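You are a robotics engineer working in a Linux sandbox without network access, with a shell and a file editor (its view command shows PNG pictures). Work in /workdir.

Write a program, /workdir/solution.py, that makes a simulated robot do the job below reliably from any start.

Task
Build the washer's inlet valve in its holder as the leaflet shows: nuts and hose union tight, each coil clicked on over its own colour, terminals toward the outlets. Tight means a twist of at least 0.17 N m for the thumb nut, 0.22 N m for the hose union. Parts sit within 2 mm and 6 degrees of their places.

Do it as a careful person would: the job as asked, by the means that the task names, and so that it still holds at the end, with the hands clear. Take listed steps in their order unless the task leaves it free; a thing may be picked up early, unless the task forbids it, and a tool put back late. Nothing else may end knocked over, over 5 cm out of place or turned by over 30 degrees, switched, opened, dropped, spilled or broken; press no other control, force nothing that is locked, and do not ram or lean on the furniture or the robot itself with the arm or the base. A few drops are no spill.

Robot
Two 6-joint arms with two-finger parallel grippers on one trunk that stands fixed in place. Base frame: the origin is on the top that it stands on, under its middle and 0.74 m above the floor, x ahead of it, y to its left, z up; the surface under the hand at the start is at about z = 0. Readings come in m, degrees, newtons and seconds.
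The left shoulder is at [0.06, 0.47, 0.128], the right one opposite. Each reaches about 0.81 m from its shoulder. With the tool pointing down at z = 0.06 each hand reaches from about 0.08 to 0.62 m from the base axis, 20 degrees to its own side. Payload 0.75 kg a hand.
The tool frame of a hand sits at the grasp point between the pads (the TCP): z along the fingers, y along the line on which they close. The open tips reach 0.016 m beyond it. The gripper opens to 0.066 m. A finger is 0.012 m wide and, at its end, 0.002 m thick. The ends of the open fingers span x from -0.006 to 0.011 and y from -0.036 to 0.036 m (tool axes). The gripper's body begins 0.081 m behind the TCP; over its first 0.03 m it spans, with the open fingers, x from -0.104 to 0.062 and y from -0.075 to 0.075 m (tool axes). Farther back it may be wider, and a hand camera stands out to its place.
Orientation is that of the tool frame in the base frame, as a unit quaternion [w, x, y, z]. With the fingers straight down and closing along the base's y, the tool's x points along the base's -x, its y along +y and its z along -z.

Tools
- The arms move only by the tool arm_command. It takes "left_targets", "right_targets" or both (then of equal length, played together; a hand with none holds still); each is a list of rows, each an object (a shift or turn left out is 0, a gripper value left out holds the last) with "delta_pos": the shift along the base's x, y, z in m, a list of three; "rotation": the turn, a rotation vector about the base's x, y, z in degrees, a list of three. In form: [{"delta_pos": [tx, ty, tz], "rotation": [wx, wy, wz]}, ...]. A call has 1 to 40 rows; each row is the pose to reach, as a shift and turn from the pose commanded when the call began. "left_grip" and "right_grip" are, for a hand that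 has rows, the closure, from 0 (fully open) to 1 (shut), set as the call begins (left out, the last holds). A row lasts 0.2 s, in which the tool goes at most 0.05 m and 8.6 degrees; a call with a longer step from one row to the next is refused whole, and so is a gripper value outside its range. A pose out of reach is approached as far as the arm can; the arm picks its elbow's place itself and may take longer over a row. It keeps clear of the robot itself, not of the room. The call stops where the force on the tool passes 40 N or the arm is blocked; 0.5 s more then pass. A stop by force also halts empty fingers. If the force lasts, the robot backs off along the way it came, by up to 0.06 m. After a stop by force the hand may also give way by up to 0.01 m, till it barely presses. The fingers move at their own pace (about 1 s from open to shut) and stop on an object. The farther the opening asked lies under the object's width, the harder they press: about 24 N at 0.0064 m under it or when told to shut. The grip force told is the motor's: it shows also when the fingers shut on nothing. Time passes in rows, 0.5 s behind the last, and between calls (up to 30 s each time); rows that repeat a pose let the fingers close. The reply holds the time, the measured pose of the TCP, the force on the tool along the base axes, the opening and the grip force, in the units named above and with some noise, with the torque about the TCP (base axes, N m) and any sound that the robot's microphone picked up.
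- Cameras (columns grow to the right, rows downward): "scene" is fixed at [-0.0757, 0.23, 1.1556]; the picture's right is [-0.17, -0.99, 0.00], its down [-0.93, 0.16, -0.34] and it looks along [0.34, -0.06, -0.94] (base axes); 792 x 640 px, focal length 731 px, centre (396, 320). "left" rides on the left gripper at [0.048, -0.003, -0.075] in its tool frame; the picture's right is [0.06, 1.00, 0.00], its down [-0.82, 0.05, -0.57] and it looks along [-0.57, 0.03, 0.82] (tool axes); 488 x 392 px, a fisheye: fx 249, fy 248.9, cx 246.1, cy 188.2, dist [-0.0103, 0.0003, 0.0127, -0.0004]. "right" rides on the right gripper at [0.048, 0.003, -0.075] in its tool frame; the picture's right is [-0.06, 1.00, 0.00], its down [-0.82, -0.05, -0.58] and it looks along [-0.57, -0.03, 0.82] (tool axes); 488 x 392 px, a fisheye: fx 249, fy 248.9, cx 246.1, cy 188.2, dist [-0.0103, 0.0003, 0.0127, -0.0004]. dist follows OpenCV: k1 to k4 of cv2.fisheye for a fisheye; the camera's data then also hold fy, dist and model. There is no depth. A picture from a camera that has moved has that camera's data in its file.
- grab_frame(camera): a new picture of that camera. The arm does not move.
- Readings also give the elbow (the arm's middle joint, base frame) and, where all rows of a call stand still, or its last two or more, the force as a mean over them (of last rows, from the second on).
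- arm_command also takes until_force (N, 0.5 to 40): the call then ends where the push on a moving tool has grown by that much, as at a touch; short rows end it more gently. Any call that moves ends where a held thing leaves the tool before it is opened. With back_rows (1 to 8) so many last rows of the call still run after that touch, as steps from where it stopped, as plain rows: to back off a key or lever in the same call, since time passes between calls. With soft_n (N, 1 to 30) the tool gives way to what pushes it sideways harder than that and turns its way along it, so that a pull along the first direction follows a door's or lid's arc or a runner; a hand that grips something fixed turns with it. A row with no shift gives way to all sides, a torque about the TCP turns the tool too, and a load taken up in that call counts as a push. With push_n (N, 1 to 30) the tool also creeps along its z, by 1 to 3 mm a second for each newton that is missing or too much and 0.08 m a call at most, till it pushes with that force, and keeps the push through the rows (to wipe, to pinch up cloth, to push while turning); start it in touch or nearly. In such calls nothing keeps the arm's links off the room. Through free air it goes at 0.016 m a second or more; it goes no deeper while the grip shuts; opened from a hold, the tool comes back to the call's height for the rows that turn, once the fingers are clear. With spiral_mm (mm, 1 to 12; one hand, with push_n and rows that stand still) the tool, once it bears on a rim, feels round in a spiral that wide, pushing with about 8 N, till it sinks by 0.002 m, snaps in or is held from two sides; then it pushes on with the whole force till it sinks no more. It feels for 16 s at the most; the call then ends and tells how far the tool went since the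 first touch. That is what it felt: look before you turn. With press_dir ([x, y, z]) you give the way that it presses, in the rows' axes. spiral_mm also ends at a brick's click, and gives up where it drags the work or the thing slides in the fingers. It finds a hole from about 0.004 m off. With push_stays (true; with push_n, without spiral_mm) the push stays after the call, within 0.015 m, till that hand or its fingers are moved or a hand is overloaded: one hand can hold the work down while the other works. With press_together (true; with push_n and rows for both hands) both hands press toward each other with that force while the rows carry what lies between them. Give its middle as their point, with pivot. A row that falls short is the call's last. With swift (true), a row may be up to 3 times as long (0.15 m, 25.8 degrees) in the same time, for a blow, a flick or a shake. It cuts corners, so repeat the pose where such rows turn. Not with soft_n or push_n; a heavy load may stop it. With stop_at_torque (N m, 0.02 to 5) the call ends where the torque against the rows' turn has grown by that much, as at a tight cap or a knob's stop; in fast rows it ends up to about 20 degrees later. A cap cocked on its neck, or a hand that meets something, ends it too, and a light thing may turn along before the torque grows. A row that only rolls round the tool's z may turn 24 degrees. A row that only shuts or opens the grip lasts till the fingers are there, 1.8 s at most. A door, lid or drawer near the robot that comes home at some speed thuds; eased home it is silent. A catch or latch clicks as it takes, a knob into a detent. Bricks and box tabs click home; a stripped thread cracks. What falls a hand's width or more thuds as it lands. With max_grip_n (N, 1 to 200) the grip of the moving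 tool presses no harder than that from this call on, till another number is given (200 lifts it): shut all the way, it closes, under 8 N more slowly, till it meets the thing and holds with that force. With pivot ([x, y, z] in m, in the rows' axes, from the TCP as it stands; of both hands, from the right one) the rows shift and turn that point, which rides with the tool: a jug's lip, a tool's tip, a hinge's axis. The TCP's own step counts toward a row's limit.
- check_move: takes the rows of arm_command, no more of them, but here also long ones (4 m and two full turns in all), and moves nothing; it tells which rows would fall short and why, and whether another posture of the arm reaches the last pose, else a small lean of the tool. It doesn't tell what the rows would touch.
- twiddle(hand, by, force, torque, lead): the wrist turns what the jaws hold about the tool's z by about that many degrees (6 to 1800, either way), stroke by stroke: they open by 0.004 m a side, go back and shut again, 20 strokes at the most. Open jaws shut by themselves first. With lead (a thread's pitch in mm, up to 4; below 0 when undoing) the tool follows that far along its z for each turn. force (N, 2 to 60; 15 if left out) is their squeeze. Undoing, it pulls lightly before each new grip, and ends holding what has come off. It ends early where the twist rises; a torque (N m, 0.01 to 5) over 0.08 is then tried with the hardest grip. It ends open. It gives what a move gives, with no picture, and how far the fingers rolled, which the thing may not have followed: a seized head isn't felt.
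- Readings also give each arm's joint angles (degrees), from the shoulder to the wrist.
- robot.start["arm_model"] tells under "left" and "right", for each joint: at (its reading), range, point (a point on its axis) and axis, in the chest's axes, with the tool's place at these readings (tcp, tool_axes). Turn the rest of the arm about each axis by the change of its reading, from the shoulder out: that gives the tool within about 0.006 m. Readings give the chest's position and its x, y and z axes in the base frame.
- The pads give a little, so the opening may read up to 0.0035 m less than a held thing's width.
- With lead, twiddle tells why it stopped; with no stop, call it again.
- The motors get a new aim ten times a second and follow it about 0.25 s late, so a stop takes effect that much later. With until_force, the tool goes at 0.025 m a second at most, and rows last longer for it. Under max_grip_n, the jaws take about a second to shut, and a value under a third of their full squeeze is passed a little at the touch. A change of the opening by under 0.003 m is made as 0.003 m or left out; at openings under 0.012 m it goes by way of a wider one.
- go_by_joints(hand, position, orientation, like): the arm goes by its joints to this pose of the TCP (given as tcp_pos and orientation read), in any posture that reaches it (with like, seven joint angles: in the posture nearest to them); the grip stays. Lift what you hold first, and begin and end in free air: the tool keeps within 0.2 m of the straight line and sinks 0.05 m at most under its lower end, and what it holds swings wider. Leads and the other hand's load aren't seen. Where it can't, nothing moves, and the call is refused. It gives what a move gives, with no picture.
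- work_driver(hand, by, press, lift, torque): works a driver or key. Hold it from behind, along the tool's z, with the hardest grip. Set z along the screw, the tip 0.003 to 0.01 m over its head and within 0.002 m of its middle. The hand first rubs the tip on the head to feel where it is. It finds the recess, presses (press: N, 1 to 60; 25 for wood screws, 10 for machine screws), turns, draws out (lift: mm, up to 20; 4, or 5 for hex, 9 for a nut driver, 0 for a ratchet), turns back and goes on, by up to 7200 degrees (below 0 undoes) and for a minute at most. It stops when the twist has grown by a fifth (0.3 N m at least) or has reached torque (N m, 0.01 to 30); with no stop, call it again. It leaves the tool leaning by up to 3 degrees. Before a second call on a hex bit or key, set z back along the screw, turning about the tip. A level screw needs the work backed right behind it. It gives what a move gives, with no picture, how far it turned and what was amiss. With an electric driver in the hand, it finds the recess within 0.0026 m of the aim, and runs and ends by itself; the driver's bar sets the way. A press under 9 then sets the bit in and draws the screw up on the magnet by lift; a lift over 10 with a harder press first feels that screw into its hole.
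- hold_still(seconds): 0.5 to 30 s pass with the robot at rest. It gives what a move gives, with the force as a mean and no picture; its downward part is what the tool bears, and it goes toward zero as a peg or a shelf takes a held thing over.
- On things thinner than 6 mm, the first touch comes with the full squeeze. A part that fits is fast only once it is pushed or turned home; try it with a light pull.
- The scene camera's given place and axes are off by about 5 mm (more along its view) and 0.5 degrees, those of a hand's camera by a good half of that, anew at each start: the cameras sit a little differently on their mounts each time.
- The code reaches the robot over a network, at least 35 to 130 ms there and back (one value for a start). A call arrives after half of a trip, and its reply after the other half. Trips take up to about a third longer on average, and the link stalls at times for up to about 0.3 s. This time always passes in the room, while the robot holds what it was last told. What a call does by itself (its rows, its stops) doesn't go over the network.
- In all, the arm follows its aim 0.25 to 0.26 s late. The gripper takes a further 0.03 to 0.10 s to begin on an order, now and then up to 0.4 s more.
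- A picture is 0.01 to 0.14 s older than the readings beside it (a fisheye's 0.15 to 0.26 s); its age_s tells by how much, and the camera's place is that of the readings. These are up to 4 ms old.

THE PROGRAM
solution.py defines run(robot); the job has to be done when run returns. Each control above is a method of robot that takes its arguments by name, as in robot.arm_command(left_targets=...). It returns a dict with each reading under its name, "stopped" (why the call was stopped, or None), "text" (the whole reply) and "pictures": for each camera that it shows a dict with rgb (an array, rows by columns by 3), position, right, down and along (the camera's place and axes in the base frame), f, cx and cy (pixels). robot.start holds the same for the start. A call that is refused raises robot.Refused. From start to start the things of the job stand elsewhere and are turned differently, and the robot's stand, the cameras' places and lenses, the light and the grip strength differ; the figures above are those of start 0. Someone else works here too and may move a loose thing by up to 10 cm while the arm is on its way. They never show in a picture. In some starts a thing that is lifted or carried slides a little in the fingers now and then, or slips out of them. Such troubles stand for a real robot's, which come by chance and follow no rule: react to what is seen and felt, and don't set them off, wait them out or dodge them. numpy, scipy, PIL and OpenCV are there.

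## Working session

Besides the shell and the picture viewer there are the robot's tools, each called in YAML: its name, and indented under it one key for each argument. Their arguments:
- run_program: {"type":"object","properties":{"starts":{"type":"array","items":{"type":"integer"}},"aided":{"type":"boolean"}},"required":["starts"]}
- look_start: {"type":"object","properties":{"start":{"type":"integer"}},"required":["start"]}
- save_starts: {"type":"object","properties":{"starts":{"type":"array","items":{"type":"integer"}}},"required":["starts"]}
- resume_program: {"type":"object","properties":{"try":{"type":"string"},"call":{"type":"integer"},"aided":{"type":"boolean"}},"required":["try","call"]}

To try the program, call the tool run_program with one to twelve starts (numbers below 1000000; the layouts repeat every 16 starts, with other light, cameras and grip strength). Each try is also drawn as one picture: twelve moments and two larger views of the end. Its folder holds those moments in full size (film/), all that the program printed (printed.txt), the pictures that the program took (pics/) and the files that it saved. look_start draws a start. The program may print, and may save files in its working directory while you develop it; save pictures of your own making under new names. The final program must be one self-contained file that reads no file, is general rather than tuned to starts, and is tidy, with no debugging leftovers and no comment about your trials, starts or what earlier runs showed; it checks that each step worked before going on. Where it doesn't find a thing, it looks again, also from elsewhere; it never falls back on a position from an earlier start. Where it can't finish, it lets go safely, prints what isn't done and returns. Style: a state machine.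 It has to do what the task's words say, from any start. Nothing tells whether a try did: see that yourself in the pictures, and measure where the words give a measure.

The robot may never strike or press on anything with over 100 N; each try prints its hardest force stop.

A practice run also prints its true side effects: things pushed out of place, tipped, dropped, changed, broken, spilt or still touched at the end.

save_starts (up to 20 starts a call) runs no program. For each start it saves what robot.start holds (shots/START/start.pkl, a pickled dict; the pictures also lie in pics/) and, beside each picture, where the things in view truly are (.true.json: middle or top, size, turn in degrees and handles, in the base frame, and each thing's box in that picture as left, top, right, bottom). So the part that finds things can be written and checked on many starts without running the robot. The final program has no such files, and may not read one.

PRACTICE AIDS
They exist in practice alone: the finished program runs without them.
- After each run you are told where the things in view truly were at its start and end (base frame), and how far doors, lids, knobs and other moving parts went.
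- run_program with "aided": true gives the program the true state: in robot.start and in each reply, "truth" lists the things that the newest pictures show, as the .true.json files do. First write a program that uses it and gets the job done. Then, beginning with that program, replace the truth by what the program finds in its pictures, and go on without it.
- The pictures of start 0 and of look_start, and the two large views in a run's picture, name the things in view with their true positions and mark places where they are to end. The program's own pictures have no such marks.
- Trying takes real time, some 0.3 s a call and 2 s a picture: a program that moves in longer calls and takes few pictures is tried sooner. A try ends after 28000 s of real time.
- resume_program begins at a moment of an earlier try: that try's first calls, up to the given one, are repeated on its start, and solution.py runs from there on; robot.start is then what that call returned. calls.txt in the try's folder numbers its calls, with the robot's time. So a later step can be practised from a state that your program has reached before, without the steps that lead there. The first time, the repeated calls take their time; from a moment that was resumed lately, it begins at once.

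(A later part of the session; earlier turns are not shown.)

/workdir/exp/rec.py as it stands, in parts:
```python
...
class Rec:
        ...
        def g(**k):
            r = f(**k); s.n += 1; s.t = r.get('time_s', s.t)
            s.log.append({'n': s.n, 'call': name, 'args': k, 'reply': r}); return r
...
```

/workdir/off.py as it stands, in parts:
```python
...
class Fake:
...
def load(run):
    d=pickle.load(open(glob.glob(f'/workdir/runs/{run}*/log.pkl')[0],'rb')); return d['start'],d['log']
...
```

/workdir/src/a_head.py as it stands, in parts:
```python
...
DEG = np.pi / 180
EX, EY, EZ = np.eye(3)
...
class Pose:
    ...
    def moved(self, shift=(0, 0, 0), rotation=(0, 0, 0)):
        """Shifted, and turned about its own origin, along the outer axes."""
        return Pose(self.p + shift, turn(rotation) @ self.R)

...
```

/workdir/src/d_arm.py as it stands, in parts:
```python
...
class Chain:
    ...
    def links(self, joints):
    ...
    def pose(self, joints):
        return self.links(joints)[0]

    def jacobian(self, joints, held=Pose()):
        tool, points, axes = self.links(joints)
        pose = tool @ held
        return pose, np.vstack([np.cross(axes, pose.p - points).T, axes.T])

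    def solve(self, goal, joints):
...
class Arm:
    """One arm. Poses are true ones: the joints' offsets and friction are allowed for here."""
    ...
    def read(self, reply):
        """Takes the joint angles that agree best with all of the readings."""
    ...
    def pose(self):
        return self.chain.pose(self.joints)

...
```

```bash
cd /workdir && cat src/g_see.py src/h_room.py src/i_steps.py src/j_find.py
```

```text
# ---------------------------------------------------------------- finding things by their edges

def in_sight(view, points, blockers=()):
    """The points' pixels, and which of them nothing is known to hide."""
    pixels = view.pixels(points)
    shown = sample(view.clear, pixels[None])[0] > 0.99
    for thing in blockers:
        shown &= ~thing.hides(view.pose.p, points)
    return pixels, shown


def nearest_edges(view, pixels, normals, reach):
    """How many pixels along each normal the likeliest edge lies, and how sure an edge it is (0 to 1)."""
    steps = np.arange(-reach - 1.5, reach + 1.51, 0.5)
    lines = pixels[:, None] + steps[:, None] * normals[:, None]
    along = normals[:, None, ::-1] * (1, -1)
    profile = sum(sample(view.image, lines + k * along, cv2.INTER_CUBIC) for k in (-1, 0, 1)) / 3
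    slope = np.linalg.norm(profile[:, 2:] - profile[:, :-2], axis=2)
    before, at, after = slope[:, :-2], slope[:, 1:-1], slope[:, 2:]
    merit = np.sqrt(at) * (at >= before) * (at > after) * np.exp(-0.85 * (steps[2:-2] / reach) ** 2)
    best = np.arange(len(pixels)), merit.argmax(1)
    contrast = at[best] * (merit[best] > 0) / (profile[:, 2:-2].mean(2)[best] + 60)
    offsets = steps[2:-2][best[1]] + 0.5 * np.clip(peak_offset(before[best], at[best], after[best]), -1, 1)
    return offsets, np.clip(contrast / 0.14, 0, 1) ** 2


FLAT = np.array([10 * MM, 10 * MM, 0.2 * MM, 0.1 * DEG, 0.1 * DEG, 10 * DEG])


def fit(kind, pose, views, spread=FLAT, reaches=(4, 3, 2, 1.5, 1.5), blockers=(), axes=np.eye(3)):
    """The thing near this pose whose edges lie best on those in the views; spread (along axes) holds it back."""
    if not kind.period:
        spread = np.r_[spread[:5], 0.1 * DEG]
    both = np.kron(np.eye(2), axes)
    stiffness, guess, support = both @ np.diag(spread ** -2.0) @ both.T, pose, 0.0
    for reach in reaches:
        normal, pull, found, sought = stiffness.copy(), stiffness @ pose.way_to(guess), 0.0, 0
        for view in views:
            points, ways = kind.edges(pose.inverse(view.pose.p))
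            points, ways = pose(points), ways @ pose.R.T
            pixels, shown = in_sight(view, points, blockers)
            if shown.sum() < 6:
                continue
            points, ways, pixels = points[shown], ways[shown], pixels[shown]
            slopes = np.stack([view.pixels(points + 1e-5 * axis) - pixels for axis in np.eye(3)], 1) / 1e-5
            along = np.einsum("nk,nkc->nc", ways, slopes)
            normals = unit(along[:, ::-1] * (1, -1) + 1e-9)
            offsets, sure = nearest_edges(view, pixels, normals, reach)
            shift = np.einsum("nkc,nc->nk", slopes, normals)
            jacobian = np.hstack([shift, np.cross(points - pose.p, shift)])
            share = np.minimum(np.linalg.norm(along, axis=1) * kind.step / 3, 1)
            weights = share * sure / (1 + (offsets / (0.3 * reach + 0.2)) ** 2) ** 2
            normal += jacobian.T @ (jacobian * weights[:, None])
            pull += jacobian.T @ (weights * offsets)
            found, sought = found + (share * sure * np.exp(-offsets ** 2)).sum(), sought + share.sum()
        way = np.linalg.solve(normal, pull)
        pose, support = pose.moved(way[:3], way[3:]), found / (sought + 5)
    return Thing(kind, pose, support)


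def colour_of(thing, views, spots=None, blockers=()):
    """The usual colour at a thing's spots, in shares of the table's."""
    points = thing.pose(thing.kind.spots if spots is None else spots)
    colours = [np.zeros((0, 3))]
    for view in views:
        pixels, shown = in_sight(view, points, [thing, *blockers])
        colours.append(sample(view.image, pixels[None])[0][shown] / view.arm.table_colour)
    colours = np.vstack(colours)
    return np.median(colours, 0) if len(colours) else np.ones(3)


class EdgeMaps:
    """Level edges on which the views agree, as maps of a part of the table, one for each height asked for."""

    CELL = 1.25 * MM
    NEAR = 0.24         # how far from a camera's foot its picture is used

    def __init__(self, views, low, high):
        self.views, self.low, self.maps = views, np.array(low), {}
        self.size = np.ceil((np.array(high) - low) / self.CELL).astype(int)

    def at(self, height):
        """Edges as complex numbers whose angle is twice that of their normals."""
        level = round(height / MM)
        if level not in self.maps:
            total, weight = np.zeros(self.size, np.complex64), np.full(self.size, 1e-3, np.float32)
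            for view in self.views:
                middle = (view.pose.p[:2] + 0.05 * view.pose.R[:2, 2] - self.low) / self.CELL
                first, last = (np.clip(middle + s * self.NEAR / self.CELL, 0, self.size).astype(int) for s in (-1, 1))
                if (last - first).min() < 8:
                    continue
                x, y = np.meshgrid(*(self.low[k] + self.CELL * np.arange(first[k], last[k]) for k in (0, 1)), indexing="ij")
                points = np.stack([x, y, 0 * x + level * MM], -1)
                pixels = view.pixels(points)
                shade = np.log(sample(view.image, pixels) + 25)
                gx, gy = (cv2.Sobel(shade, -1, k, 1 - k, scale=1 / 8) for k in (0, 1))
                edges = ((gx + 1j * gy) ** 2).sum(2) / ((gx * gx + gy * gy).sum(2) + 0.07 ** 2)
                drop, squared = view.pose.p[2] - level * MM, ((points - view.pose.p) ** 2).sum(2)
                trust = sample(view.clear, pixels) * (0.15 * drop / np.maximum(squared, 0.15 * drop)) ** 2
                window = np.s_[first[0]:last[0], first[1]:last[1]]
                total[window] += trust * edges
                weight[window] += trust
            self.maps[level] = total / (weight + 0.05)
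        return self.maps[level]

    def candidates(self, kind, z, count):
        """The likeliest poses of a kind of thing that stands at height z, each with its score."""
        pooled = 2 if kind.radius > 50 * MM else 1
        cell = pooled * self.CELL
        half = int(kind.radius / cell) + 2
        points, ways = kind.edges(EZ)
        layers = []
        for level in kind.levels:
            chosen = (np.abs(points[:, 2] - level) < 0.6 * MM) & (ways[:, 2] == 0)
            parts = [cv2.blur(part(self.at(z + level)).copy(), (2 * pooled - 1,) * 2)[::pooled, ::pooled].copy()
                     for part in (np.real, np.imag)]
            layers.append((points[chosen, :2] @ (1, 1j), ways[chosen, :2] @ (1j, -1), parts))
        best, best_yaw = np.zeros((2,) + layers[0][2][0].shape, np.float32)
        for yaw in np.arange(0, kind.period or 1e-9, min(2 * cell / kind.radius, 10 * DEG)):
            score = 0
            for places, normals, parts in layers:
                places, pattern = places * np.exp(1j * yaw) / cell, np.zeros((2 * half + 1,) * 2, np.complex64)
                cells = tuple(np.round(part).astype(int) + half for part in (places.real, places.imag))
                np.add.at(pattern, cells, (normals * np.exp(1j * yaw)) ** 2)
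                score += sum(cv2.filter2D(edges, -1, part.copy(), borderType=cv2.BORDER_CONSTANT)
                             for edges, part in zip(parts, (pattern.real, pattern.imag)))
            best_yaw[score > best] = yaw
            best = np.maximum(best, score)
        found, total = [], sum(len(layer[0]) for layer in layers)
        for _ in range(count):
            i, j = np.unravel_index(best.argmax(), best.shape)
            found.append((best[i, j] / total, upright(*(self.low + cell * np.array([i, j])), z, best_yaw[i, j])))
            cv2.circle(best, (int(j), int(i)), int(12 * MM / cell), -1, -1)
        return found


def best_views(kind, pose, views, count=6):
    """The views that show a thing there largest and most fully."""
    def merit(view):
        return in_sight(view, pose(kind.outline))[1].mean() ** 2 / np.linalg.norm(view.pose.p - pose.p) ** 2

    return sorted(views, key=merit, reverse=True)[:count]


# ---------------------------------------------------------------- room for the hand

def hand_points(opening):
    """Points all over the gripper, in the tool's frame."""
    points = []
    for back in (0, 2, 4, 7, 10, 14, 19, 25, 32, 40, 50, 62, 78):
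        xs = np.linspace(-0.6 - 0.36 * back, 30 if back > 55 else 7.9 + 0.18 * back, 3 + back // 10)
        ys = opening / 2 / MM + np.linspace(0, min(2 + 0.5 * back, 32), 2 + back // 12)
        points += [(x, side * y, 16.5 - back) for x in xs for y in ys for side in (-1, 1)]
    points += [(x, y, z) for x in np.linspace(-104, 62, 10) for y in np.linspace(-75, 75, 9) for z in (-81, -111)]
    points += [(x, y, -66) for x in (35, 50, 65) for y in (-18, 0, 18)]
    return np.array(points) * MM


class Room:
    """The things that were found, and where the table is bare besides."""

    CELL = 4 * MM
    LOW, HIGH = np.array([-0.15, -0.65]), np.array([0.85, 0.75])
    LEAN = 0.3          # whatever else stands on the table (the leaflet) is taken to lean back by this much

    def __init__(self):
        self.things = []
        self.grid = np.stack(np.meshgrid(*map(np.arange, self.LOW, self.HIGH, [self.CELL] * 2), [0], indexing="ij"), -1)[:, :, 0]
        self.free = np.zeros(self.grid.shape[:2], np.float32)

    def map_table(self, views):
        bare, seen = np.zeros((2,) + self.free.shape)
        for view in views:
            pixels = view.pixels(self.grid)
            weight = sample(view.clear, pixels) * (((self.grid - view.pose.p) ** 2).sum(2) < 0.4 ** 2)
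            bare, seen = bare + weight * sample(table_mask(view), pixels), seen + weight
        known = cv2.morphologyEx((bare > 0.3 * seen + 0.1).astype(np.uint8), cv2.MORPH_OPEN, np.ones((5, 5)))
        for thing in self.things:
            near = thing.distance(self.grid.reshape(-1, 3) + thing.pose.p[2] * EZ) < 16 * MM
            known |= near.reshape(known.shape)
        known = cv2.morphologyEx(known, cv2.MORPH_CLOSE, np.ones((5, 5)))
        self.free = self.CELL * (cv2.distanceTransform(known, cv2.DIST_L2, 5) - cv2.distanceTransform(1 - known, cv2.DIST_L2, 5))

    def from_unknown(self, points):
        cells = (points[None, :, 1::-1] - self.LOW[::-1]) / self.CELL
        return sample(self.free, cells)[0] + self.LEAN * points[:, 2]

    def from_things(self, points, but=()):
        distance = np.full(len(points), 0.1)
        for thing in self.things:
            near = np.linalg.norm(points - thing.pose.p, axis=1) < thing.kind.radius + thing.kind.height + 0.04
            if thing not in but and near.any():
                distance[near] = np.minimum(distance[near], thing.distance(points[near]))
        return distance

    def of_kind(self, kind):
        return [thing for thing in self.things if thing.kind is kind]


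class Grip:
    """How a kind of thing is taken: between which heights and across what width (mm), and in which ways."""

    def __init__(self, span, width, pitches=(0,), yaws=(0,), spots=((0, 0),), rolls=(0,), squeeze=66, turns=False):
        self.span, self.width, self.turns = np.array(span) * MM, width * MM, turns
        self.shut = max(width - squeeze, 0) * MM
        self.ways = [(abs(pitch) / 25 + (abs(roll) / 8) ** 2 + np.hypot(*np.subtract(spot, spots[0])) / 15,
                      self.tool_pose(np.array(spot) * MM, yaw * DEG, pitch * DEG, roll * DEG))
                     for pitch in pitches for yaw in yaws for spot in spots for roll in rolls]

    def tool_pose(self, spot, yaw, pitch, roll):
        """The tool's pose in the thing's frame."""
        axes = hand_axes(yaw, pitch) @ turn(roll * EX)
        middle = self.span.mean()
        depth = (middle - self.span[0] - 4.2 * MM * abs(np.sin(pitch)) - self.width / 2 * abs(np.sin(roll))) / np.cos(pitch)
        across = 0 if self.turns else 3.7 * MM - 0.09 * depth       # what is to be turned is held on the wrist's axis
        return Pose(np.r_[spot, middle] - axes @ (across, 0, 16.5 * MM - depth), axes)


PICK_GAP, PLACE_GAP = 5 * MM, 2.5 * MM      # between a finger and the thing, on the way down and up


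def stance_cost(arm, room, tool, opening, but):
    """How awkward it is for the hand to stand there and rise from there; infinite where it cannot."""
    points = tool(hand_points(opening))
    clearance = min(room.from_things(points + rise * EZ, but).min() for rise in (0, 12 * MM, 24 * MM))
    joints = arm.posture(tool) if clearance > 0.7 * MM else None
    if joints is None or arm.posture(tool.raised(0.04)) is None:
        return np.inf
    elbow, wrist = np.degrees(joints[[2, 5]])
    return (4 * np.exp(-clearance / (3 * MM)) + max(0.01 - room.from_unknown(points).min(), 0) / 0.01
            + (max(55 - elbow, 0, elbow - 140) / 15) ** 2 + (wrist / 150) ** 4)


class Route:
    """A way for one arm to bring a thing from where it is to a goal."""

    def __init__(self, cost, arm, hold, start, goal, relay=False):
        self.cost, self.arm, self.hold, self.start, self.goal, self.relay = cost, arm, hold, start, goal, relay


def routes(arm, room, thing, goal, grip, start=None):
    """The arm's ways of doing that, best first."""
    found, start = [], start or thing.pose
    if max(arm.radius(start.p), arm.radius(goal.p)) < 0.72:
        for cost, hold in sorted(grip.ways, key=lambda way: way[0]):
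            if any(route.cost < cost + 0.6 for route in found):
                break
            ends = [sorted(((stance_cost(arm, room, pose @ hold, grip.width + 2 * gap, [thing]), k, pose)
                            for k, pose in enumerate(thing.kind.alike(end))), key=lambda entry: entry[:2])[:3]
                    for end, gap in ((start, PICK_GAP), (goal, PLACE_GAP))]
            found += [Route(cost + a + b, arm, hold, first, last) for a, _, first in ends[0] for b, _, last in ends[1]]
    return sorted((route for route in found if route.cost < np.inf), key=lambda route: route.cost)


def relays(giver, taker, room, thing, goal, grip):
    """The giver's ways of setting a thing down on the table where the taker can fetch it to the goal, best first."""
    spots = room.grid[::3, ::3].reshape(-1, 3)
    space = np.minimum(room.from_unknown(spots), room.from_things(spots + 5 * MM * EZ, [thing])) - thing.kind.radius
    reach = np.max([np.linalg.norm(spots[:, :2] - arm.shoulder[:2], axis=1) for arm in (giver, taker)], 0)
    merit = np.minimum(space, 0.045) - reach + np.minimum(np.linalg.norm(spots, axis=1), 0.17) - (space < 0.015)
    found = []
    for _ in range(4):
        spot = upright(*spots[merit.argmax(), :2], 0, goal.yaw)
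        merit[np.linalg.norm(spots - spot.p, axis=1) < 0.04] = -np.inf
        first = routes(giver, room, thing, spot, grip)
        second = first and routes(taker, room, thing, goal, grip, spot)
        found += [Route(route.cost + second[0].cost, giver, route.hold, route.start, route.goal, True)
                  for route in first if second]
        if any(route.cost < 3 for route in found):
            break
    return sorted(found, key=lambda route: route.cost)


# ---------------------------------------------------------------- the leaflet's steps

LEANS = (0, -15, -25, 15, 25, 35)
GRIPS = {
    BODY: Grip((4, 16.5), 32, (0, 10, 20), (90,), ((0, 30), (0, 33))),
    DIAPHRAGM: Grip((10, 16), 12, LEANS, squeeze=3),
    PLUNGER: Grip((17, 30), 7, LEANS),
    TUBE: Grip((25, 42), 17.3, LEANS),
    PLATE: Grip((-2.5, 6.5), 32, (0, 15, 25, 35), (0,), ((0, 0), (-12, 0)), (0, -8, 8)),
    NUT: Grip((3, 14), 22, turns=True),
    STRAINER: Grip((18, 28), 12, LEANS),
    SEAL: Grip((0.5, 5.5), 24, LEANS, squeeze=3),
    UNION: Grip((4, 19), 35, turns=True),
    COIL: Grip((18, 26), 30, yaws=(90, -90)),
}
THREADS = {NUT: (5.7 * MM, 1 * MM, 0.17), UNION: (6 * MM, 2 * MM, 0.22)}      # length, pitch, twist when tight


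class Step:
    """One thing to put in: its seat in the body's frame, and how far above the seat it first meets its guide."""

    def __init__(self, kind, seat, entry, name):
        self.kind, self.seat, self.entry, self.name = kind, Pose(np.array(seat) * MM), entry * MM, name


SIDES = {-80: "left", -40: "left", 0: "middle", 40: "right", 80: "right"}
BODY_IN_HOLDER = Pose((0, -15 * MM, 12 * MM))
STEPS = ([Step(BODY, (0, 0, 0), 13, "valve body")]
         + [Step(DIAPHRAGM, (x, 0, 15), 9, SIDES[x] + " diaphragm") for x in BORES]
         + [Step(PLUNGER, (x, 0, 18), 13, SIDES[x] + " plunger") for x in BORES]
         + [Step(TUBE, (x, 0, 19.5), 28.5, SIDES[x] + " guide tube") for x in BORES]
         + [Step(PLATE, (0, 0, 28), 33.5, "clamp plate")]
         + [Step(NUT, (x, 0, 32), 16, SIDES[x] + " thumb nut") for x in STUDS]
         + [Step(STRAINER, (0, INLET, 33), 13, "strainer"), Step(SEAL, (0, INLET, 48.5), 12.5, "seal"),
            Step(UNION, (0, INLET, 37), 24, "hose union")]
         + [Step(COIL, (x, 0, 32), 29.5, SIDES[x] + " coil") for x in (0, -40, 40)])


# ---------------------------------------------------------------- telling the things apart

def coil_colour(colour):
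    red, green = np.log(colour[:2] / colour[2])
    return "green" if green > red + 0.03 else "red" if green < 0.45 * red else "yellow"


def coloured_like(kind, colour):
    """Whether a colour, in shares of the table's, is one that this kind of thing can have."""
    red, green = np.log(colour[:2] / colour[2])
    grey = 0.1 < red < 0.75 and abs(green - 0.4 * red) < 0.15
    return {DIAPHRAGM: colour.max() < 0.45, STRAINER: red < -0.1 and colour[2] > 0.5,
            TUBE: grey and colour[0] > 1.2, UNION: grey and 0.6 < colour[0] < 1.9, PLATE: grey,
            NUT: red > 0.75 and green > 0.5 * red, SEAL: red > 0.8 and green < 0.65 * red,
            COIL: max(red, green) > 0.25}.get(kind, True)


def find(kind, maps, count, z=0.0, taken=(), least=0.42):
    """Up to so many things of a kind in the maps' views, the surest first, apart from those taken."""
    found = []
    for score, pose in maps.candidates(kind, z, count + (2 if kind.period else 8)):
        views = best_views(kind, pose, maps.views)
        thing = fit(kind, pose, views)
        thing.colour = colour_of(thing, views)
        if thing.support > least and coloured_like(kind, thing.colour):
            found.append((score + thing.support, thing))
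    kept = []
    for _, thing in sorted(found, key=lambda entry: -entry[0]):
        middle = thing.pose((0, 0, kind.height / 2))[None]
        if all(other.distance(middle)[0] > 3 * MM for other in [*taken, *kept]):
            kept.append(thing)
    return kept[:count]
```

```bash
cd /workdir && cat show.py ck.py t.py off.py sv.py rm.py; ls runs; du -sh runs; df -h /workdir | tail -1
```

```text
# show.py run n1 n2 ... : pictures taken at (or just before) these call numbers
import sys,glob,pickle
from PIL import Image,ImageDraw
import numpy as np
d=pickle.load(open(glob.glob(f'/workdir/runs/{sys.argv[1]}*/log.pkl')[0],'rb'))
P=[(e['n'],list(e['reply']['pictures'].values())[0]['rgb']) for e in d['log'] if e['call']=='grab_frame']
args=sys.argv[2:]; crop=None
if args[0]=='c': crop=(144,40,344,240); args=args[1:]
if args[0]=='C': crop=(94,20,394,320); args=args[1:]
ns=[]
for a in args:
    if '-' in a: lo,hi=map(int,a.split('-')); ns+=[n for n,_ in P if lo<=n<=hi]
    else: ns.append(int(a))
ims=[]
for n in ns:
    k,rgb=[p for p in P if p[0]<=n][-1]; im=Image.fromarray(rgb)
    if crop: im=im.crop(crop).resize((390,390),Image.BICUBIC)
    ImageDraw.Draw(im).text((3,3),str(k),fill='yellow'); ims.append(im)
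cols=min(len(ims),5 if crop else 4); w=max(i.width for i in ims);h=max(i.height for i in ims); W=Image.new('RGB',(w*cols,h*((len(ims)+cols-1)//cols)))
for k,i in enumerate(ims): W.paste(i,((k%cols)*w,(k//cols)*h))
W.save('/workdir/v/m.png')
# load a checkpoint offline: from ck import *; job,name=ck('014_start17',152)
from off import *
exec(open('/workdir/exp/rec.py').read())
from PIL import Image,ImageDraw
class _R: start=None; Refused=Exception
REC=Rec(_R())
def ck(folder,n=None):
    if n is None: n=max(int(f.split('/ck')[1].split('_')[0]) for f in glob.glob(f'/workdir/runs/{folder}*/ck*.pkl'))
    return restore(folder,n)
def run_views(folder,job):
    start,log=load(folder); A={a.side:a for a in job.arms}; V={}
    for e in log:
        if e['call']=='note': continue
        rep=e['reply']
        if 'left_tcp_pos' in rep:
            for a in A.values(): a.read(rep)
        if e['call']=='grab_frame' and e['args']['camera']!='scene':
            c=e['args']['camera']; V[e['n']]=View(rep['pictures'][c],A[c])
    return V
def over(view,things,size=None,scale=3,centre=None):
    im=Image.fromarray(view.rgb).resize((view.rgb.shape[1]*scale,view.rgb.shape[0]*scale),Image.BICUBIC); d=ImageDraw.Draw(im); U=[]
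    for t in things:
        P=t.pose(t.kind.edges(t.pose.inverse(view.pose.p))[0]); px,ok=in_sight(view,P,[o for o in things if o is not t]); U.append((px+.5)*scale-.5)
        for u,v in U[-1][ok]: d.rectangle([u-.5,v-.5,u+.5,v+.5],fill=(255,0,255))
    if size:
        c=(U[0].min(0)+U[0].max(0))/2; im=im.crop((int(c[0]-size/2),int(c[1]-size/2),int(c[0]-size/2)+size,int(c[1]-size/2)+size))
    return im
def sheet(ims,cols,out='/workdir/v/m.png'):
    w=max(i.width for i in ims);h=max(i.height for i in ims); W=Image.new('RGB',(w*cols,h*((len(ims)+cols-1)//cols)))
    for k,i in enumerate(ims): W.paste(i,((k%cols)*w,(k//cols)*h))
    W.save(out)
def fitdim(make,prm,groups,step=1.5,reaches=(3,2,1.5,1.5,1.5),free=(0,1,5)):
    """groups: [(pose,views,blockers)], poses free in given dofs"""
    names=list(prm); prm=dict(prm); poses=[g[0] for g in groups]; N=len(names)+6*len(groups)
    for reach in reaches:
        H=np.diag(np.r_[[1/2**2]*len(names),np.tile([1e3 if j in free else 1e13 for j in range(6)],len(groups))]); g=np.zeros(N)
        for gi,(_,views,bl) in enumerate(groups):
            P=poses[gi]
            for v in views:
                eye=P.inverse(v.pose.p); sh=make(**prm); pts,ways=joined(p.edges(eye,step*MM) for p in sh); ok=~hidden(sh,eye,pts)
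                px,s=in_sight(v,P(pts),bl); ok&=s
                if ok.sum()<6: continue
                al=v.pixels(P(pts+1e-5*ways))-px; nr=unit(al[:,::-1]*(1,-1)+1e-15); off,sure=nearest_edges(v,px[ok],nr[ok],reach)
                J=np.zeros((ok.sum(),N)); f=lambda q:((v.pixels(q)-px)*nr).sum(1)[ok]
                for j,k in enumerate(names):
                    q=joined(p.edges(eye,step*MM) for p in make(**{**prm,k:prm[k]+1e-3}))[0]
                    if len(q)==len(pts): J[:,j]=f(P(q))/1e-3
                for j in range(6):
                    e=np.eye(6)[j]*1e-6; J[:,len(names)+6*gi+j]=f(P.moved(e[:3],e[3:])(pts))/1e-6
                w=sure/(1+(off/(.3*reach+.2))**2)**2; H+=J.T@(J*w[:,None]); g+=J.T@(w*off)
        x=np.linalg.solve(H,g)
        for j,k in enumerate(names): prm[k]+=x[j]
        poses=[p.moved(y[:3],y[3:]) for p,y in zip(poses,x[len(names):].reshape(-1,6))]
    print({k:round(float(v),2) for k,v in prm.items()},[p.p*1000 for p in poses]); return prm,poses
from off import *
import os
def samples(run):
    start,log=load(run); r=Fake(start); out={}
    for side in('left','right'):
        a=Arm(r,side); c=a.told.pose(a.aim); q=a.aim; S=[]
        for e in log:
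            if e['call']=='arm_command' and side+'_targets' in e['args']:
                rows=e['args'][side+'_targets']; P=[c.moved(x['delta_pos'],np.radians(x['rotation'])) for x in rows]; c=P[-1]
                if e['reply']['stopped'] or 'out of reach' in e['reply']['text']: break
                a.read(e['reply'])
                if len(rows)>7:
                    q1=a.told.solve(P[-1],a.joints); q2=a.told.solve(P[-2],a.joints); way=(q2-q1)/Arm.BAND
                    if np.abs(way).max()<1.2: S.append((a.joints,q1-a.joints,np.abs(way)>.85))
        out[side]=(a,S)
    return out
def feats(a,q):
    tool,pts,axes=a.told.links(q); g=lambda j,p:np.cross(p-pts[j],-EZ)@axes[j]
    hand=tool((0,0,-.1)); F=np.zeros((6,9))
    F[1,0]=g(1,pts[2]); F[1,1]=g(1,pts[4]); F[1,2]=g(1,hand)-g(1,pts[4]); F[2,3]=g(2,pts[4]); F[2,4]=g(2,hand)-g(2,pts[4]); F[3,5]=g(3,hand); F[4,5]=g(4,hand)
    F[:,6:]=np.linalg.inv(a.told.jacobian(q)[1])[:,:3]
    return F
for run in ['014_start17']+['012_start%d'%s for s in (18,20,22,23,24)]:
    for side,(a,S) in samples(run).items():
        A=np.vstack([feats(a,q)[m] for q,y,m in S]); Y=np.concatenate([y[m] for q,y,m in S]); J=np.concatenate([np.arange(6)[m] for q,y,m in S])
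        A=np.c_[A[:,0],A[:,1]+A[:,2],A[:,3]+A[:,4],A[:,5:]]
        x=np.linalg.lstsq(A,Y,rcond=None)[0]; res=Y-A@x
        print(run,side,len(S),'deg/m',np.degrees(x[:4]),'dp',x[4:]*1000,'raw',np.degrees([Y[J==j].std() for j in range(6)]),'res',np.degrees([np.sqrt((res[J==j]**2).mean()) for j in range(6)]))
# offline helpers: replay logs with the src code
import sys,pickle,glob,time,json
for f in sorted(glob.glob('/workdir/src/[a-y]_*.py')): exec(compile(open(f).read(),f,'exec'))
np.set_printoptions(precision=2,suppress=True,linewidth=200)
class Fake:
    def __init__(s,start): s.start=start
def load(run):
    d=pickle.load(open(glob.glob(f'/workdir/runs/{run}*/log.pkl')[0],'rb')); return d['start'],d['log']
def replay(run):
    """arms and the list of (n, view, following notes)"""
    start,log=load(run); r=Fake(start); arms={s:Arm(r,s) for s in('left','right')}; out=[]
    for e in log:
        if e['call']=='note':
            if out: out[-1].notes.append(e)
            continue
        rep=e['reply']
        if 'left_tcp_pos' in rep:
            for a in arms.values(): a.read(rep)
        if e['call']=='grab_frame' and e['args']['camera']!='scene':
            c=e['args']['camera']; v=View(rep['pictures'][c],arms.get(c)); v.n=e['n']; v.notes=[]; v.pic=rep['pictures'][c]; out.append(v)
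    return arms,out,log
from off import *
import os
from PIL import Image,ImageDraw
STARTS=[17,18,19,20,22,23,24,26,27,28,30,31]
def survey(s):
    arms,V,log=replay(f'012_start{s}'); A=[arms['left'],arms['right']]; f=f'/workdir/v/cal{s}.pkl'
    if os.path.exists(f):
        for a,e in zip(A,pickle.load(open(f,'rb'))): a.chain,a.mount=with_errors(a,e)
        for v in V: v.place()
        for a in A: a.table_colour=table_colour([v for v in V if v.arm is a])
    else:
        n=calibrate(A,V); e,w,size=calibrate.info; pickle.dump(e,open(f,'wb'))
        print(s,n,'%.2f'%np.median(size),*[f'| {np.degrees(y[:6])} {np.degrees(y[9:11])} {y[11:14]*1000}' for y in e])
    return A,V
def truth(s):
    T={}
    for c in('scene','left','right'):
        for t in json.load(open(f'/workdir/shots/{s}/pics/000_{c}.true.json'))['things']: T[tuple(t['centre'])]=t
    return list(T.values())
def sheet(ims,cols,out='/workdir/v/m.png'):
    w=max(i.width for i in ims);h=max(i.height for i in ims); W=Image.new('RGB',(w*cols,h*((len(ims)+cols-1)//cols)))
    for k,i in enumerate(ims): W.paste(i,((k%cols)*w,(k//cols)*h))
    W.save(out)
from sv import *
D={**pickle.load(open('v/det0.pkl','rb')),**pickle.load(open('v/det1.pkl','rb'))}
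K={k.name:k for k in (HOLDER,BODY,DIAPHRAGM,RACK,TUBE,PLATE,NUT,STRAINER,SEAL,UNION,COIL)}
N={DIAPHRAGM:3,TUBE:3,NUT:2,COIL:3}
def room_of(s):
    A,V=survey(s); R=Room()
    for n,k in K.items():
        c=sorted([x for x in D[s] if x[0]==n and (k is not STRAINER or x[5][0]<.85)],key=lambda x:-x[4]-x[1])[:N.get(k,1)]
        R.things+=[Thing(k,upright(*x[2],x[3])) for x in c]
    rack,seal=R.of_kind(RACK)[0],R.of_kind(SEAL)[0]; rack.pose=rack.pose@Pose((.0215,0,0)); u=unit((rack.pose.p-seal.pose.p)*(1,1,0))
    R.things+=[Thing(PLUNGER,Pose(np.r_[(seal.pose.p+u*d*MM)[:2],.005])) for d in (47,87,127)]+[Thing(STAND,R.of_kind(PLATE)[0].pose)]
    R.map_table(V); return A,V,R
if __name__=='__main__':
  ims=[]
  for s in STARTS[int(sys.argv[1])::2]:
    A,V,R=room_of(s); t0=time.time()
    im=Image.fromarray(np.clip(R.free*2500+128,0,255).astype(np.uint8)[::-1,::-1]).convert('RGB'); d=ImageDraw.Draw(im)
    for t in R.things:
        for p in (t.pose(t.kind.outline)[:,:2]-R.LOW)/R.CELL: d.point((im.width-1-p[1],im.height-1-p[0]),fill='red')
    ims.append(im)
    body=R.of_kind(HOLDER)[0].pose@BODY_IN_HOLDER; built=[]; print('start',s,body.p*1000)
    for st in STEPS:
        th=min([t for t in R.of_kind(st.kind) if t not in built],key=lambda t:np.linalg.norm(t.pose.p-body.p)); goal=body@st.seat
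        rs=sorted([r for a in A for r in routes(a,R,th,goal,GRIPS[st.kind])],key=lambda r:r.cost)
        if rs:
            r=rs[0]; f=lambda p:'r%.2f h%.0f e%.0f'%(r.arm.radius(p.p),heading_and_lean(p.R)[0]/DEG,r.arm.posture(p)[2]/DEG)
            print('  %-17s %s %.1f lean %s | %s | %s'%(st.name,r.arm.side[0],r.cost,(heading_and_lean(r.hold.R)[1][:2]/DEG).round(),f(r.start@r.hold),f(r.goal@r.hold)))
        else: print('  %-17s none'%st.name)
        th.pose=goal; built.append(th)
    print(time.time()-t0,flush=True)
  sheet(ims,3,f'v/g{sys.argv[1]}.png')
002_start5
003_start0
004_start0
005_start0
006_start0
006_start1
007_start0
008_start0
009_start11
009_start5
010_start0
011_start0
012_start17
012_start18
012_start19
012_start20
012_start22
012_start23
012_start24
012_start26
012_start27
012_start28
012_start30
012_start31
014_start17
014_start19
015_start17
016_start17
017_start17
018_start17
019_start17
020_start17
021_start17
022_start17
023_start17
1.4G	runs
/dev/vda        252G  3.1G   79G   4% /
```

View /workdir/start0/pics/000_scene.png

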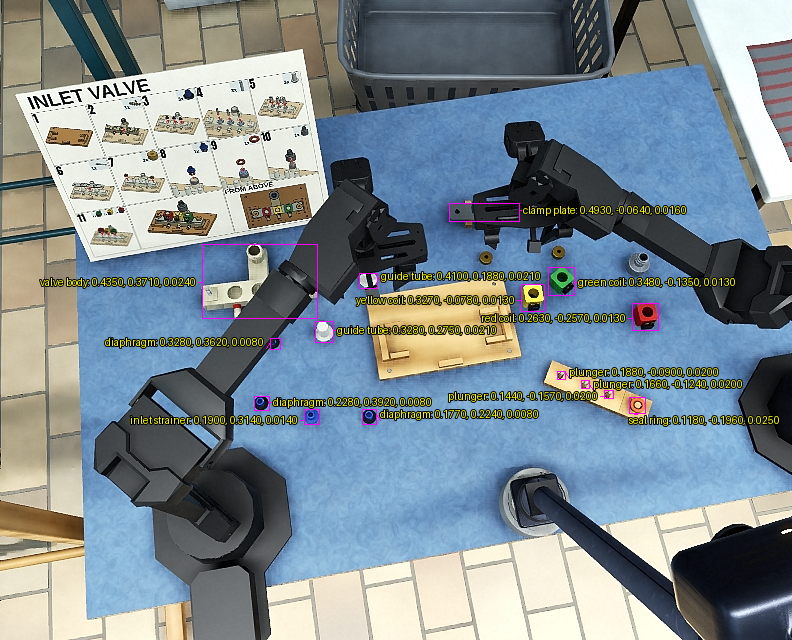

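```bash
cd /workdir && tail -60 runs/023_start17/printed.txt | cut -c1-220; ls runs/023_start17 runs/016_start17 runs/015_start17| grep ck | tr '\n' ' '
```

```text
765/1212 down 0.01 [0.4 0.8 0.7 | 0.8 -0.4 0.0] [-2.1, -3.7, -3.1]
767/1212 range -160.00 160.00
768/1215 stroke True 155.78 [ 1.34 -0.27 13.6 ] 0.0209 [-0.22, 0.11, 0.0] []
776/1227 regrip 5 [0.38 0.12 8.95] 0.0204
777/1233 stroke True 318.98 [0.31 0.05 8.23] 0.0204 [0.07, -0.11, -0.01] []
781/1241 regrip 1 [0.31 0.11 6.64] 0.0209
782/1247 stroke True 319.21 [-0.07 -0.75  5.75] 0.0209 [-0.27, -0.01, 0.07] []
787/1256 regrip 2 [ 0.32 -0.22  7.22] 0.0208
788/1262 stroke True 319.19 [0.53 0.33 6.18] 0.0207 [-0.1, 0.0, 0.03] []
792/1269 regrip 1 [0.28 0.63 4.54] 0.0205
793/1275 stroke True 319.09 [ 0.21 -0.29  3.93] 0.0205 [0.09, -0.15, 0.0] []
796/1281 regrip 0 [0.51 0.03 3.76] 0.0211
797/1287 stroke True 319.41 [ 0.34 -0.32  2.79] 0.0211 [-0.16, 0.0, 0.02] []
801/1294 regrip 1 [0.69 0.05 3.92] 0.0204
802/1300 stroke True 319.52 [ 0.03 -0.56  3.17] 0.0204 [0.28, -0.03, -0.01] []
806/1308 regrip 1 [0.73 0.14 2.35] 0.0209
807/1313 stroke False 256.01 [-0.31 -0.14  1.47] 0.0209 [-0.04, 0.0, -0.1] ['stopped in row 24 (right hand): the torque grew by the amount asked; the commanded pose is']
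817/1327 regrip 7 [ 0.1  -0.34  2.63] 0.0205
819/1331 stroke False 35.37 [-0.86 -0.35  2.67] 0.0207 [-0.14, 0.13, -0.25] ['stopped in row 5 (right hand): the torque grew by the amount asked; the commanded pose is ']
830/1344 regrip 8 [-0.05  0.13  2.03] 0.0211
831/1347 tight 13.44 ['stopped in row 6 (right hand): the torque grew by the amount asked; the commanded pose is ']
842/1360 regrip 8 [-0.05 -0.03  3.73] 0.0208
843/1362 tighter 15.32 ['stopped in row 5 (right hand): the torque grew by the amount asked; the commanded pose is ']
845/1363 in hand 0.49 0.0205 [-1.0 -0.0 0.0 | -0.0 1.1 0.0]
851/1371 placed thumb nut [300.   -0.   42.4] y59.9 s0.55 [-0.7 -1.0 -1.7 | -0.1 -0.3 -0.0]
851/1371 == strainer left 1.22  [0.36 0.08 0.05] -15.09 [ 0. 15. -0.]
855/1385 look strainer [223.5 439.5   0. ] y-15.0 s0.53 off [0.3 0.4 -0.0 | 0.0 0.0 0.0]
868/1402 settled 12 [0.1 -0.3 -0.6 | -0.1 0.1 -0.4]
871/1404 gripped 0.0108 24.20 strainer [223.6 439.8   0. ] y-15.0 s0.60 held-nominal [0.2 0.2 -0.5 | -0.1 -0.0 -0.4]
874/1407 in hand 0.66 0.0108 [-0.4 0.0 0.5 | 0.0 -0.4 0.0]
877/1413 in hand 0.68 0.0108 [-0.2 0.0 0.3 | 0.0 -0.4 0.0]
877/1413 body 0.74 [-0.0 -0.4 -0.0 | -0.0 0.0 0.0]
891/1430 hover 13 [0.2 -0.4 15.1 | -0.3 -0.2 0.1]
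893/1434 dip [-1.2 0.2 10.6 | 0.2 0.4 0.1] [0.7, -0.3, 0.1]
894/1435 down 0.007 [-0.6 -0.0 5.9 | -0.1 0.3 0.1] [0.1, -1.4, 0.0]
895/1437 down 0.007 [-0.3 0.4 0.4 | -0.1 0.1 -0.1] [-5.2, 6.6, -1.2]
896/1439 down 0.007 [0.2 -0.4 -0.5 | -0.3 0.0 0.2] [0.3, 0.2, 2.8]
898/1440 in hand 0.73 0.0108 [-0.8 0.1 0.9 | 0.0 -0.8 0.0]
904/1448 placed strainer [362.7  80.8  43.3] y-15.1 s0.73 [0.0 0.4 -1.9 | 0.4 -0.2 0.0]
904/1448 == seal right 2.85  [0.36 0.08 0.06] 59.92 [  0. -25.   0.]
908/1463 look seal [ 149.9 -195.2   22. ] y120.0 s0.63 off [0.4 -0.1 -0.1 | -0.0 -0.0 -0.0]
911/1468 settled 2 [-0.1 0.0 0.6 | 0.0 -0.3 -0.2]
914/1470 gripped 0.0229 5.70 seal [ 149.1 -193.9   22. ] y120.0 s0.49 held-nominal [-1.0 0.3 1.2 | -0.3 -0.1 0.1]
917/1473 in hand 0.50 0.0229 [-0.3 -0.0 0.3 | 0.0 -0.4 -0.0]
Traceback (most recent call last):
  File "solution.py", line 1470, in run
    job, name = restore(*RESUME); rec.n = RESUME[1]; job.survey = getattr(job, name); globals().get('patch', id)(job); job.run()
                                                                                                                       ~~~~~~~^^
  File "solution.py", line 1176, in run
    state = state()
  File "solution.py", line 1292, in carry
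    self.travel((self.seat() @ self.turned).raised(step.entry + 8 * MM) @ self.held.inverse, hang)
    ~~~~~~~~~~~^^^^^^^^^^^^^^^^^^^^^^^^^^^^^^^^^^^^^^^^^^^^^^^^^^^^^^^^^^^^^^^^^^^^^^^^^^^^^^^^^^^
  File "solution.py", line 1199, in travel
    arm.move(over(arm.pose), over(goal), goal, **options)
    ~~~~~~~~^^^^^^^^^^^^^^^^^^^^^^^^^^^^^^^^^^^^^^^^^^^^^
  File "solution.py", line 480, in move
    raise Trouble("the %s arm was stopped: %s" % (self.side, self.reply["stopped"]))
<run_path>.Trouble: the right arm was stopped: stopped in row 16 (right hand): the force on the tool passed its limit at 58 N (the readings are from after the stop); the commanded pose is now the measured one

ck152_choose.pkl ck165_carry.pkl ck170_put_in.pkl ck185_let_go.pkl ck193_choose.pkl ck201_carry.pkl ck206_put_in.pkl ck224_let_go.pkl ck232_choose.pkl ck243_carry.pkl ck248_put_in.pkl ck262_let_go.pkl ck270_choose.pkl ck281_carry.pkl ck286_put_in.pkl ck297_let_go.pkl ck305_choose.pkl ck318_carry.pkl ck323_put_in.pkl ck334_let_go.pkl ck342_choose.pkl ck356_carry.pkl ck361_put_in.pkl ck379_let_go.pkl ck387_choose.pkl ck398_carry.pkl ck403_put_in.pkl ck423_let_go.pkl ck431_choose.pkl ck449_carry.pkl ck454_put_in.pkl ck465_let_go.pkl ck473_choose.pkl ck486_carry.pkl ck491_put_in.pkl ck505_let_go.pkl ck513_choose.pkl ck560_carry.pkl ck565_put_in.pkl ck597_let_go.pkl ck605_choose.pkl ck605_choose.pkl ck617_carry.pkl ck620_set_down.pkl ck630_choose.pkl ck647_carry.pkl ck652_put_in.pkl ck666_screw.pkl ck668_let_go.pkl ck676_choose.pkl ck691_carry.pkl ck696_put_in.pkl ck716_screw.pkl ck720_let_go.pkl ck728_choose.pkl ck652_put_in.pkl ck657_screw.pkl ck728_let_go.pkl ck736_choose.pkl ck748_carry.pkl ck753_put_in.pkl ck765_screw.pkl ck843_let_go.pkl ck851_choose.pkl ck872_carry.pkl ck877_put_in.pkl ck896_let_go.pkl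 ck904_choose.pkl ck915_carry.pkl 
```

```bash
cd /workdir && cat > t4.py <<'E'
from off import *
st0,_=load('014_start17')
def sag(a,q):
    tool,pts,axes=a.told.links(q); g=lambda p:(np.cross(p-pts,-EZ)*axes).sum(1)
    hand=g(tool((0,0,-.1))); return -DEG*(hand*(0,1.85,1.2,2,2,0)+g(pts[2])*(0,1,0,0,0,0))
for run in ['023_start17','022_start17','021_start17','020_start17']:
  _,log=load(run)
  for side in('left','right'):
    a=Arm(Fake(st0),side); c=None; segs=[]
    for e in log:
        if e['call']=='arm_command' and side+'_targets' in e['args']:
            rows=e['args'][side+'_targets']; a.read(e['reply'])
            if e['reply']['stopped'] or 'out of reach' in e['reply']['text']:
                c=a.told.pose(a.joints+sag(a,a.joints)); segs.append((e['n'],a.joints,e['reply']['stopped'],[])); continue
            if c is None: continue
            P=[c.moved(x['delta_pos'],np.radians(x['rotation'])) for x in rows]; c=P[-1]
            if len(rows)>5:
                q1=a.told.solve(P[-1],a.joints); q2=a.told.solve(P[-2],a.joints); way=(q2-q1)/Arm.BAND
                if np.abs(way).max()<1.3: segs[-1][3].append((a.joints,q1-a.joints-sag(a,a.joints),np.abs(way)>.8))
    for n,q,why,S in segs:
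        if len(S)<3: continue
        A=[];Y=[]
        for qq,y,m in S:
            p,J=a.told.jacobian(qq); Ji=np.linalg.inv(J); F=np.c_[Ji[:,:3],Ji[:,3:]@p.R]; A.append(F[m]); Y.append(y[m])
        A=np.vstack(A);Y=np.concatenate(Y); x=np.linalg.lstsq(A,Y,rcond=None)[0]; p,J=a.told.jacobian(q)
        print(run,side,n,len(Y),'record-true mm',x[:3]*1000,'deg',np.degrees(x[3:]),'joints',np.degrees(np.linalg.solve(J,np.r_[x[:3],p.R@x[3:]])),'sag',np.degrees(sag(a,q)),'res %.2f'%np.degrees((Y-A@x).std()))
E
OMP_NUM_THREADS=1 python3 t4.py; python3 - <<'E'
import pickle
d=pickle.load(open('/workdir/runs/023_start17/log.pkl','rb'))
for e in d['log']:
    if e['call']=='arm_command' and e['reply']['stopped']: print(e['n'],e['reply']['stopped'])
E
```

```text
023_start17 left 719 49 record-true mm [ 0.52 -1.1   1.43] deg [ 0.55 -0.05  0.63] joints [ 0.29 -0.08 -0.2  -0.54  0.03 -0.09] sag [-0.   -0.84 -0.31  0.    0.01  0.  ] res 0.19
023_start17 right 843 22 record-true mm [1.08 0.11 1.97] deg [0.26 0.21 0.46] joints [-0.13 -0.22  0.    0.09 -0.1   0.32] sag [-0.   -1.2  -0.34  0.    0.01  0.  ] res 0.15
706 stopped in row 10 (left hand): the torque grew by the amount asked; the commanded pose is now the measured one
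719 stopped in row 6 (left hand): the torque grew by the amount asked; the commanded pose is now the measured one
807 stopped in row 24 (right hand): the torque grew by the amount asked; the commanded pose is now the measured one
819 stopped in row 5 (right hand): the torque grew by the amount asked; the commanded pose is now the measured one
831 stopped in row 6 (right hand): the torque grew by the amount asked; the commanded pose is now the measured one
843 stopped in row 5 (right hand): the torque grew by the amount asked; the commanded pose is now the measured one
918 stopped in row 16 (right hand): the force on the tool passed its limit at 58 N (the readings are from after the stop); the commanded pose is now the measured one
```

```bash
cd /workdir && grep -E "in hand|gripped|==" runs/015_start17/printed.txt | cut -c1-150 | head -50; ls runs/012_start27; 
```

```text
152/0 == left diaphragm left 2.68  [0.3  0.12 0.03] -59.70 [ 0. -0.  0.]
164/318 gripped 0.0062 8.90 diaphragm [217.6 215.2  -0. ] y-45.0 s0.13 held-nominal [0.0 0.7 0.8 | -0.2 -0.0 -0.5]
167/322 in hand 0.13 0.0062 [-0.4 0.0 0.3 | 0.0 -0.7 0.0]
170/326 in hand 0.34 0.0062 [-0.1 0.0 0.0 | 0.0 -0.4 0.0]
187/348 in hand 0.30 0.0062 [0.1 -0.0 -0.5 | -0.0 0.2 0.0]
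193/355 == middle diaphragm left 2.68  [0.3  0.08 0.03] -59.74 [ 0. -0.  0.]
200/367 gripped 0.0062 10.10 diaphragm [288.3 253.   -0.1] y-45.0 s0.15 held-nominal [-0.1 0.5 0.6 | -0.1 -0.0 -0.2]
203/371 in hand 0.13 0.0062 [-0.3 0.0 0.4 | 0.0 -0.6 0.0]
206/375 in hand 0.23 0.0062 [-0.1 0.0 0.4 | 0.0 -0.3 0.0]
226/401 in hand 0.45 0.0062 [0.4 -0.0 -0.8 | -0.0 0.6 -0.0]
232/408 == right diaphragm left 3.66  [0.3  0.04 0.03] -44.76 [ 0. 15. -0.]
242/424 gripped 0.0072 4.80 diaphragm [155.5 366.6  -0.1] y-45.0 s0.35 held-nominal [-0.0 -1.0 0.4 | 0.2 -0.1 -0.1]
245/428 in hand 0.34 0.0072 [-0.1 0.0 0.1 | 0.0 -0.6 0.0]
248/434 in hand 0.37 0.0074 [-0.1 0.0 -0.2 | 0.0 -0.6 0.0]
264/456 in hand 0.44 0.0074 [0.3 0.0 -0.2 | 0.0 0.3 0.0]
270/463 == left plunger left 1.25  [0.3  0.12 0.03] -59.74 [ 0. -0.  0.]
280/480 gripped 0.0059 24.20 plunger [135.4 -69.    5. ] y-75.0 s0.00 held-nominal [-0.7 0.5 -0.1 | -0.4 -0.3 0.1]
283/483 in hand 0 0.0059 [0.0 0.0 0.0 | -0.0 0.0 0.0]
286/488 in hand 0 0.0059 [-0.0 -0.0 -0.0 | -0.0 0.0 -0.0]
299/506 in hand 0 0.0059 [-0.0 0.0 0.0 | -0.0 0.0 0.0]
305/514 == middle plunger left 1.87  [0.3  0.08 0.03] -29.70 [  0. -15.   0.]
317/533 gripped 0.0059 23.60 plunger [ 140.8 -108.8    5. ] y-75.0 s0.45 held-nominal [0.2 -0.0 -0.4 | 0.2 0.3 -0.3]
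320/536 in hand 0.54 0.0059 [0.1 0.0 -0.1 | 0.0 0.3 -0.0]
323/541 in hand 0.59 0.0059 [0.2 0.0 0.2 | 0.0 0.6 -0.0]
336/560 in hand 0.38 0.0059 [-0.1 0.0 0.1 | 0.0 0.1 -0.0]
342/568 == right plunger right 1.74  [0.3  0.04 0.03] 135.25 [ 0. -0.  0.]
355/592 gripped 0.0059 24.50 plunger [ 144.6 -148.3    5. ] y90.0 s0.00 held-nominal [-0.0 0.5 0.0 | -0.2 -0.2 -0.1]
358/595 in hand 0.43 0.0059 [-0.1 -0.0 -0.0 | -0.0 0.1 -0.0]
361/600 in hand 0.26 0.0059 [-0.0 -0.0 0.1 | -0.0 0.2 0.0]
381/627 in hand 0.13 0.0059 [0.1 0.0 0.1 | 0.0 -0.2 0.0]
387/635 == left guide tube left 0.33  [0.3  0.12 0.03] -14.85 [ 0. -0.  0.]
397/652 gripped 0.0165 23.80 guide tube [373.1 253.7  -0.1] y-45.0 s0.62 held-nominal [-0.4 0.1 0.7 | -0.1 -0.2 -0.3]
400/656 in hand 0.64 0.0165 [0.1 0.0 -0.9 | 0.0 -0.7 0.0]
403/660 in hand 0.44 0.0165 [0.3 0.1 -0.9 | 0.1 -0.4 0.0]
425/690 in hand 0.53 0.0165 [-0.3 0.1 -0.4 | 0.0 -0.8 0.0]
431/697 == middle guide tube left 0.31  [0.3  0.08 0.03] -29.75 [ 0. -0.  0.]
448/719 gripped 0.0163 24.10 guide tube [361.7 308.3  -0.1] y-30.0 s0.64 held-nominal [-0.2 0.1 -0.1 | 0.2 0.0 -0.1]
451/722 in hand 0.67 0.0163 [-0.1 -0.0 -0.7 | -0.0 -0.7 0.0]
454/727 in hand 0.51 0.0163 [0.0 0.0 -1.0 | -0.0 -0.8 -0.0]
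467/746 in hand 0.57 0.0163 [-0.2 -0.0 -0.2 | -0.0 -0.5 0.0]
473/753 == right guide tube left 0.32  [0.3  0.04 0.03] -29.76 [ 0. -0.  0.]
485/770 gripped 0.016 24.50 guide tube [347.  387.   -0.1] y-15.0 s0.67 held-nominal [-0.4 0.2 0.3 | -0.2 -0.2 -0.3]
488/773 in hand 0.64 0.016 [0.1 -0.0 -0.4 | -0.0 -0.2 -0.0]
491/779 in hand 0.53 0.016 [-0.1 0.0 -0.7 | 0.1 -0.5 0.0]
507/802 in hand 0.48 0.0157 [0.6 0.0 -0.8 | 0.0 0.9 -0.0]
513/809 == clamp plate right 2.91  [0.3  0.08 0.04] 90.23 [  0. -15.   0.]
559/870 gripped 0.0317 23.60 clamp plate [ 501.7 -101.4   14.4] y92.4 s0.54 held-nominal [-0.9 0.2 0.0 | 0.1 0.0 0.3]
562/874 in hand 0.67 0.0317 [-0.2 0.1 -0.6 | 0.0 -0.1 0.1]
565/878 in hand 0.65 0.0317 [-0.3 0.0 -0.3 | 0.0 -0.2 0.1]
599/924 in hand 0.45 0.0317 [-0.4 0.1 -0.6 | 0.0 -0.0 -0.0]
calls.txt
film
film.png
log.pkl
pics
printed.txt
solution.py
```

```bash
cd /workdir && python3 show.py 015 c 167 170 245 248 283 286 320 323 358 361
```

```text
(no output)
```

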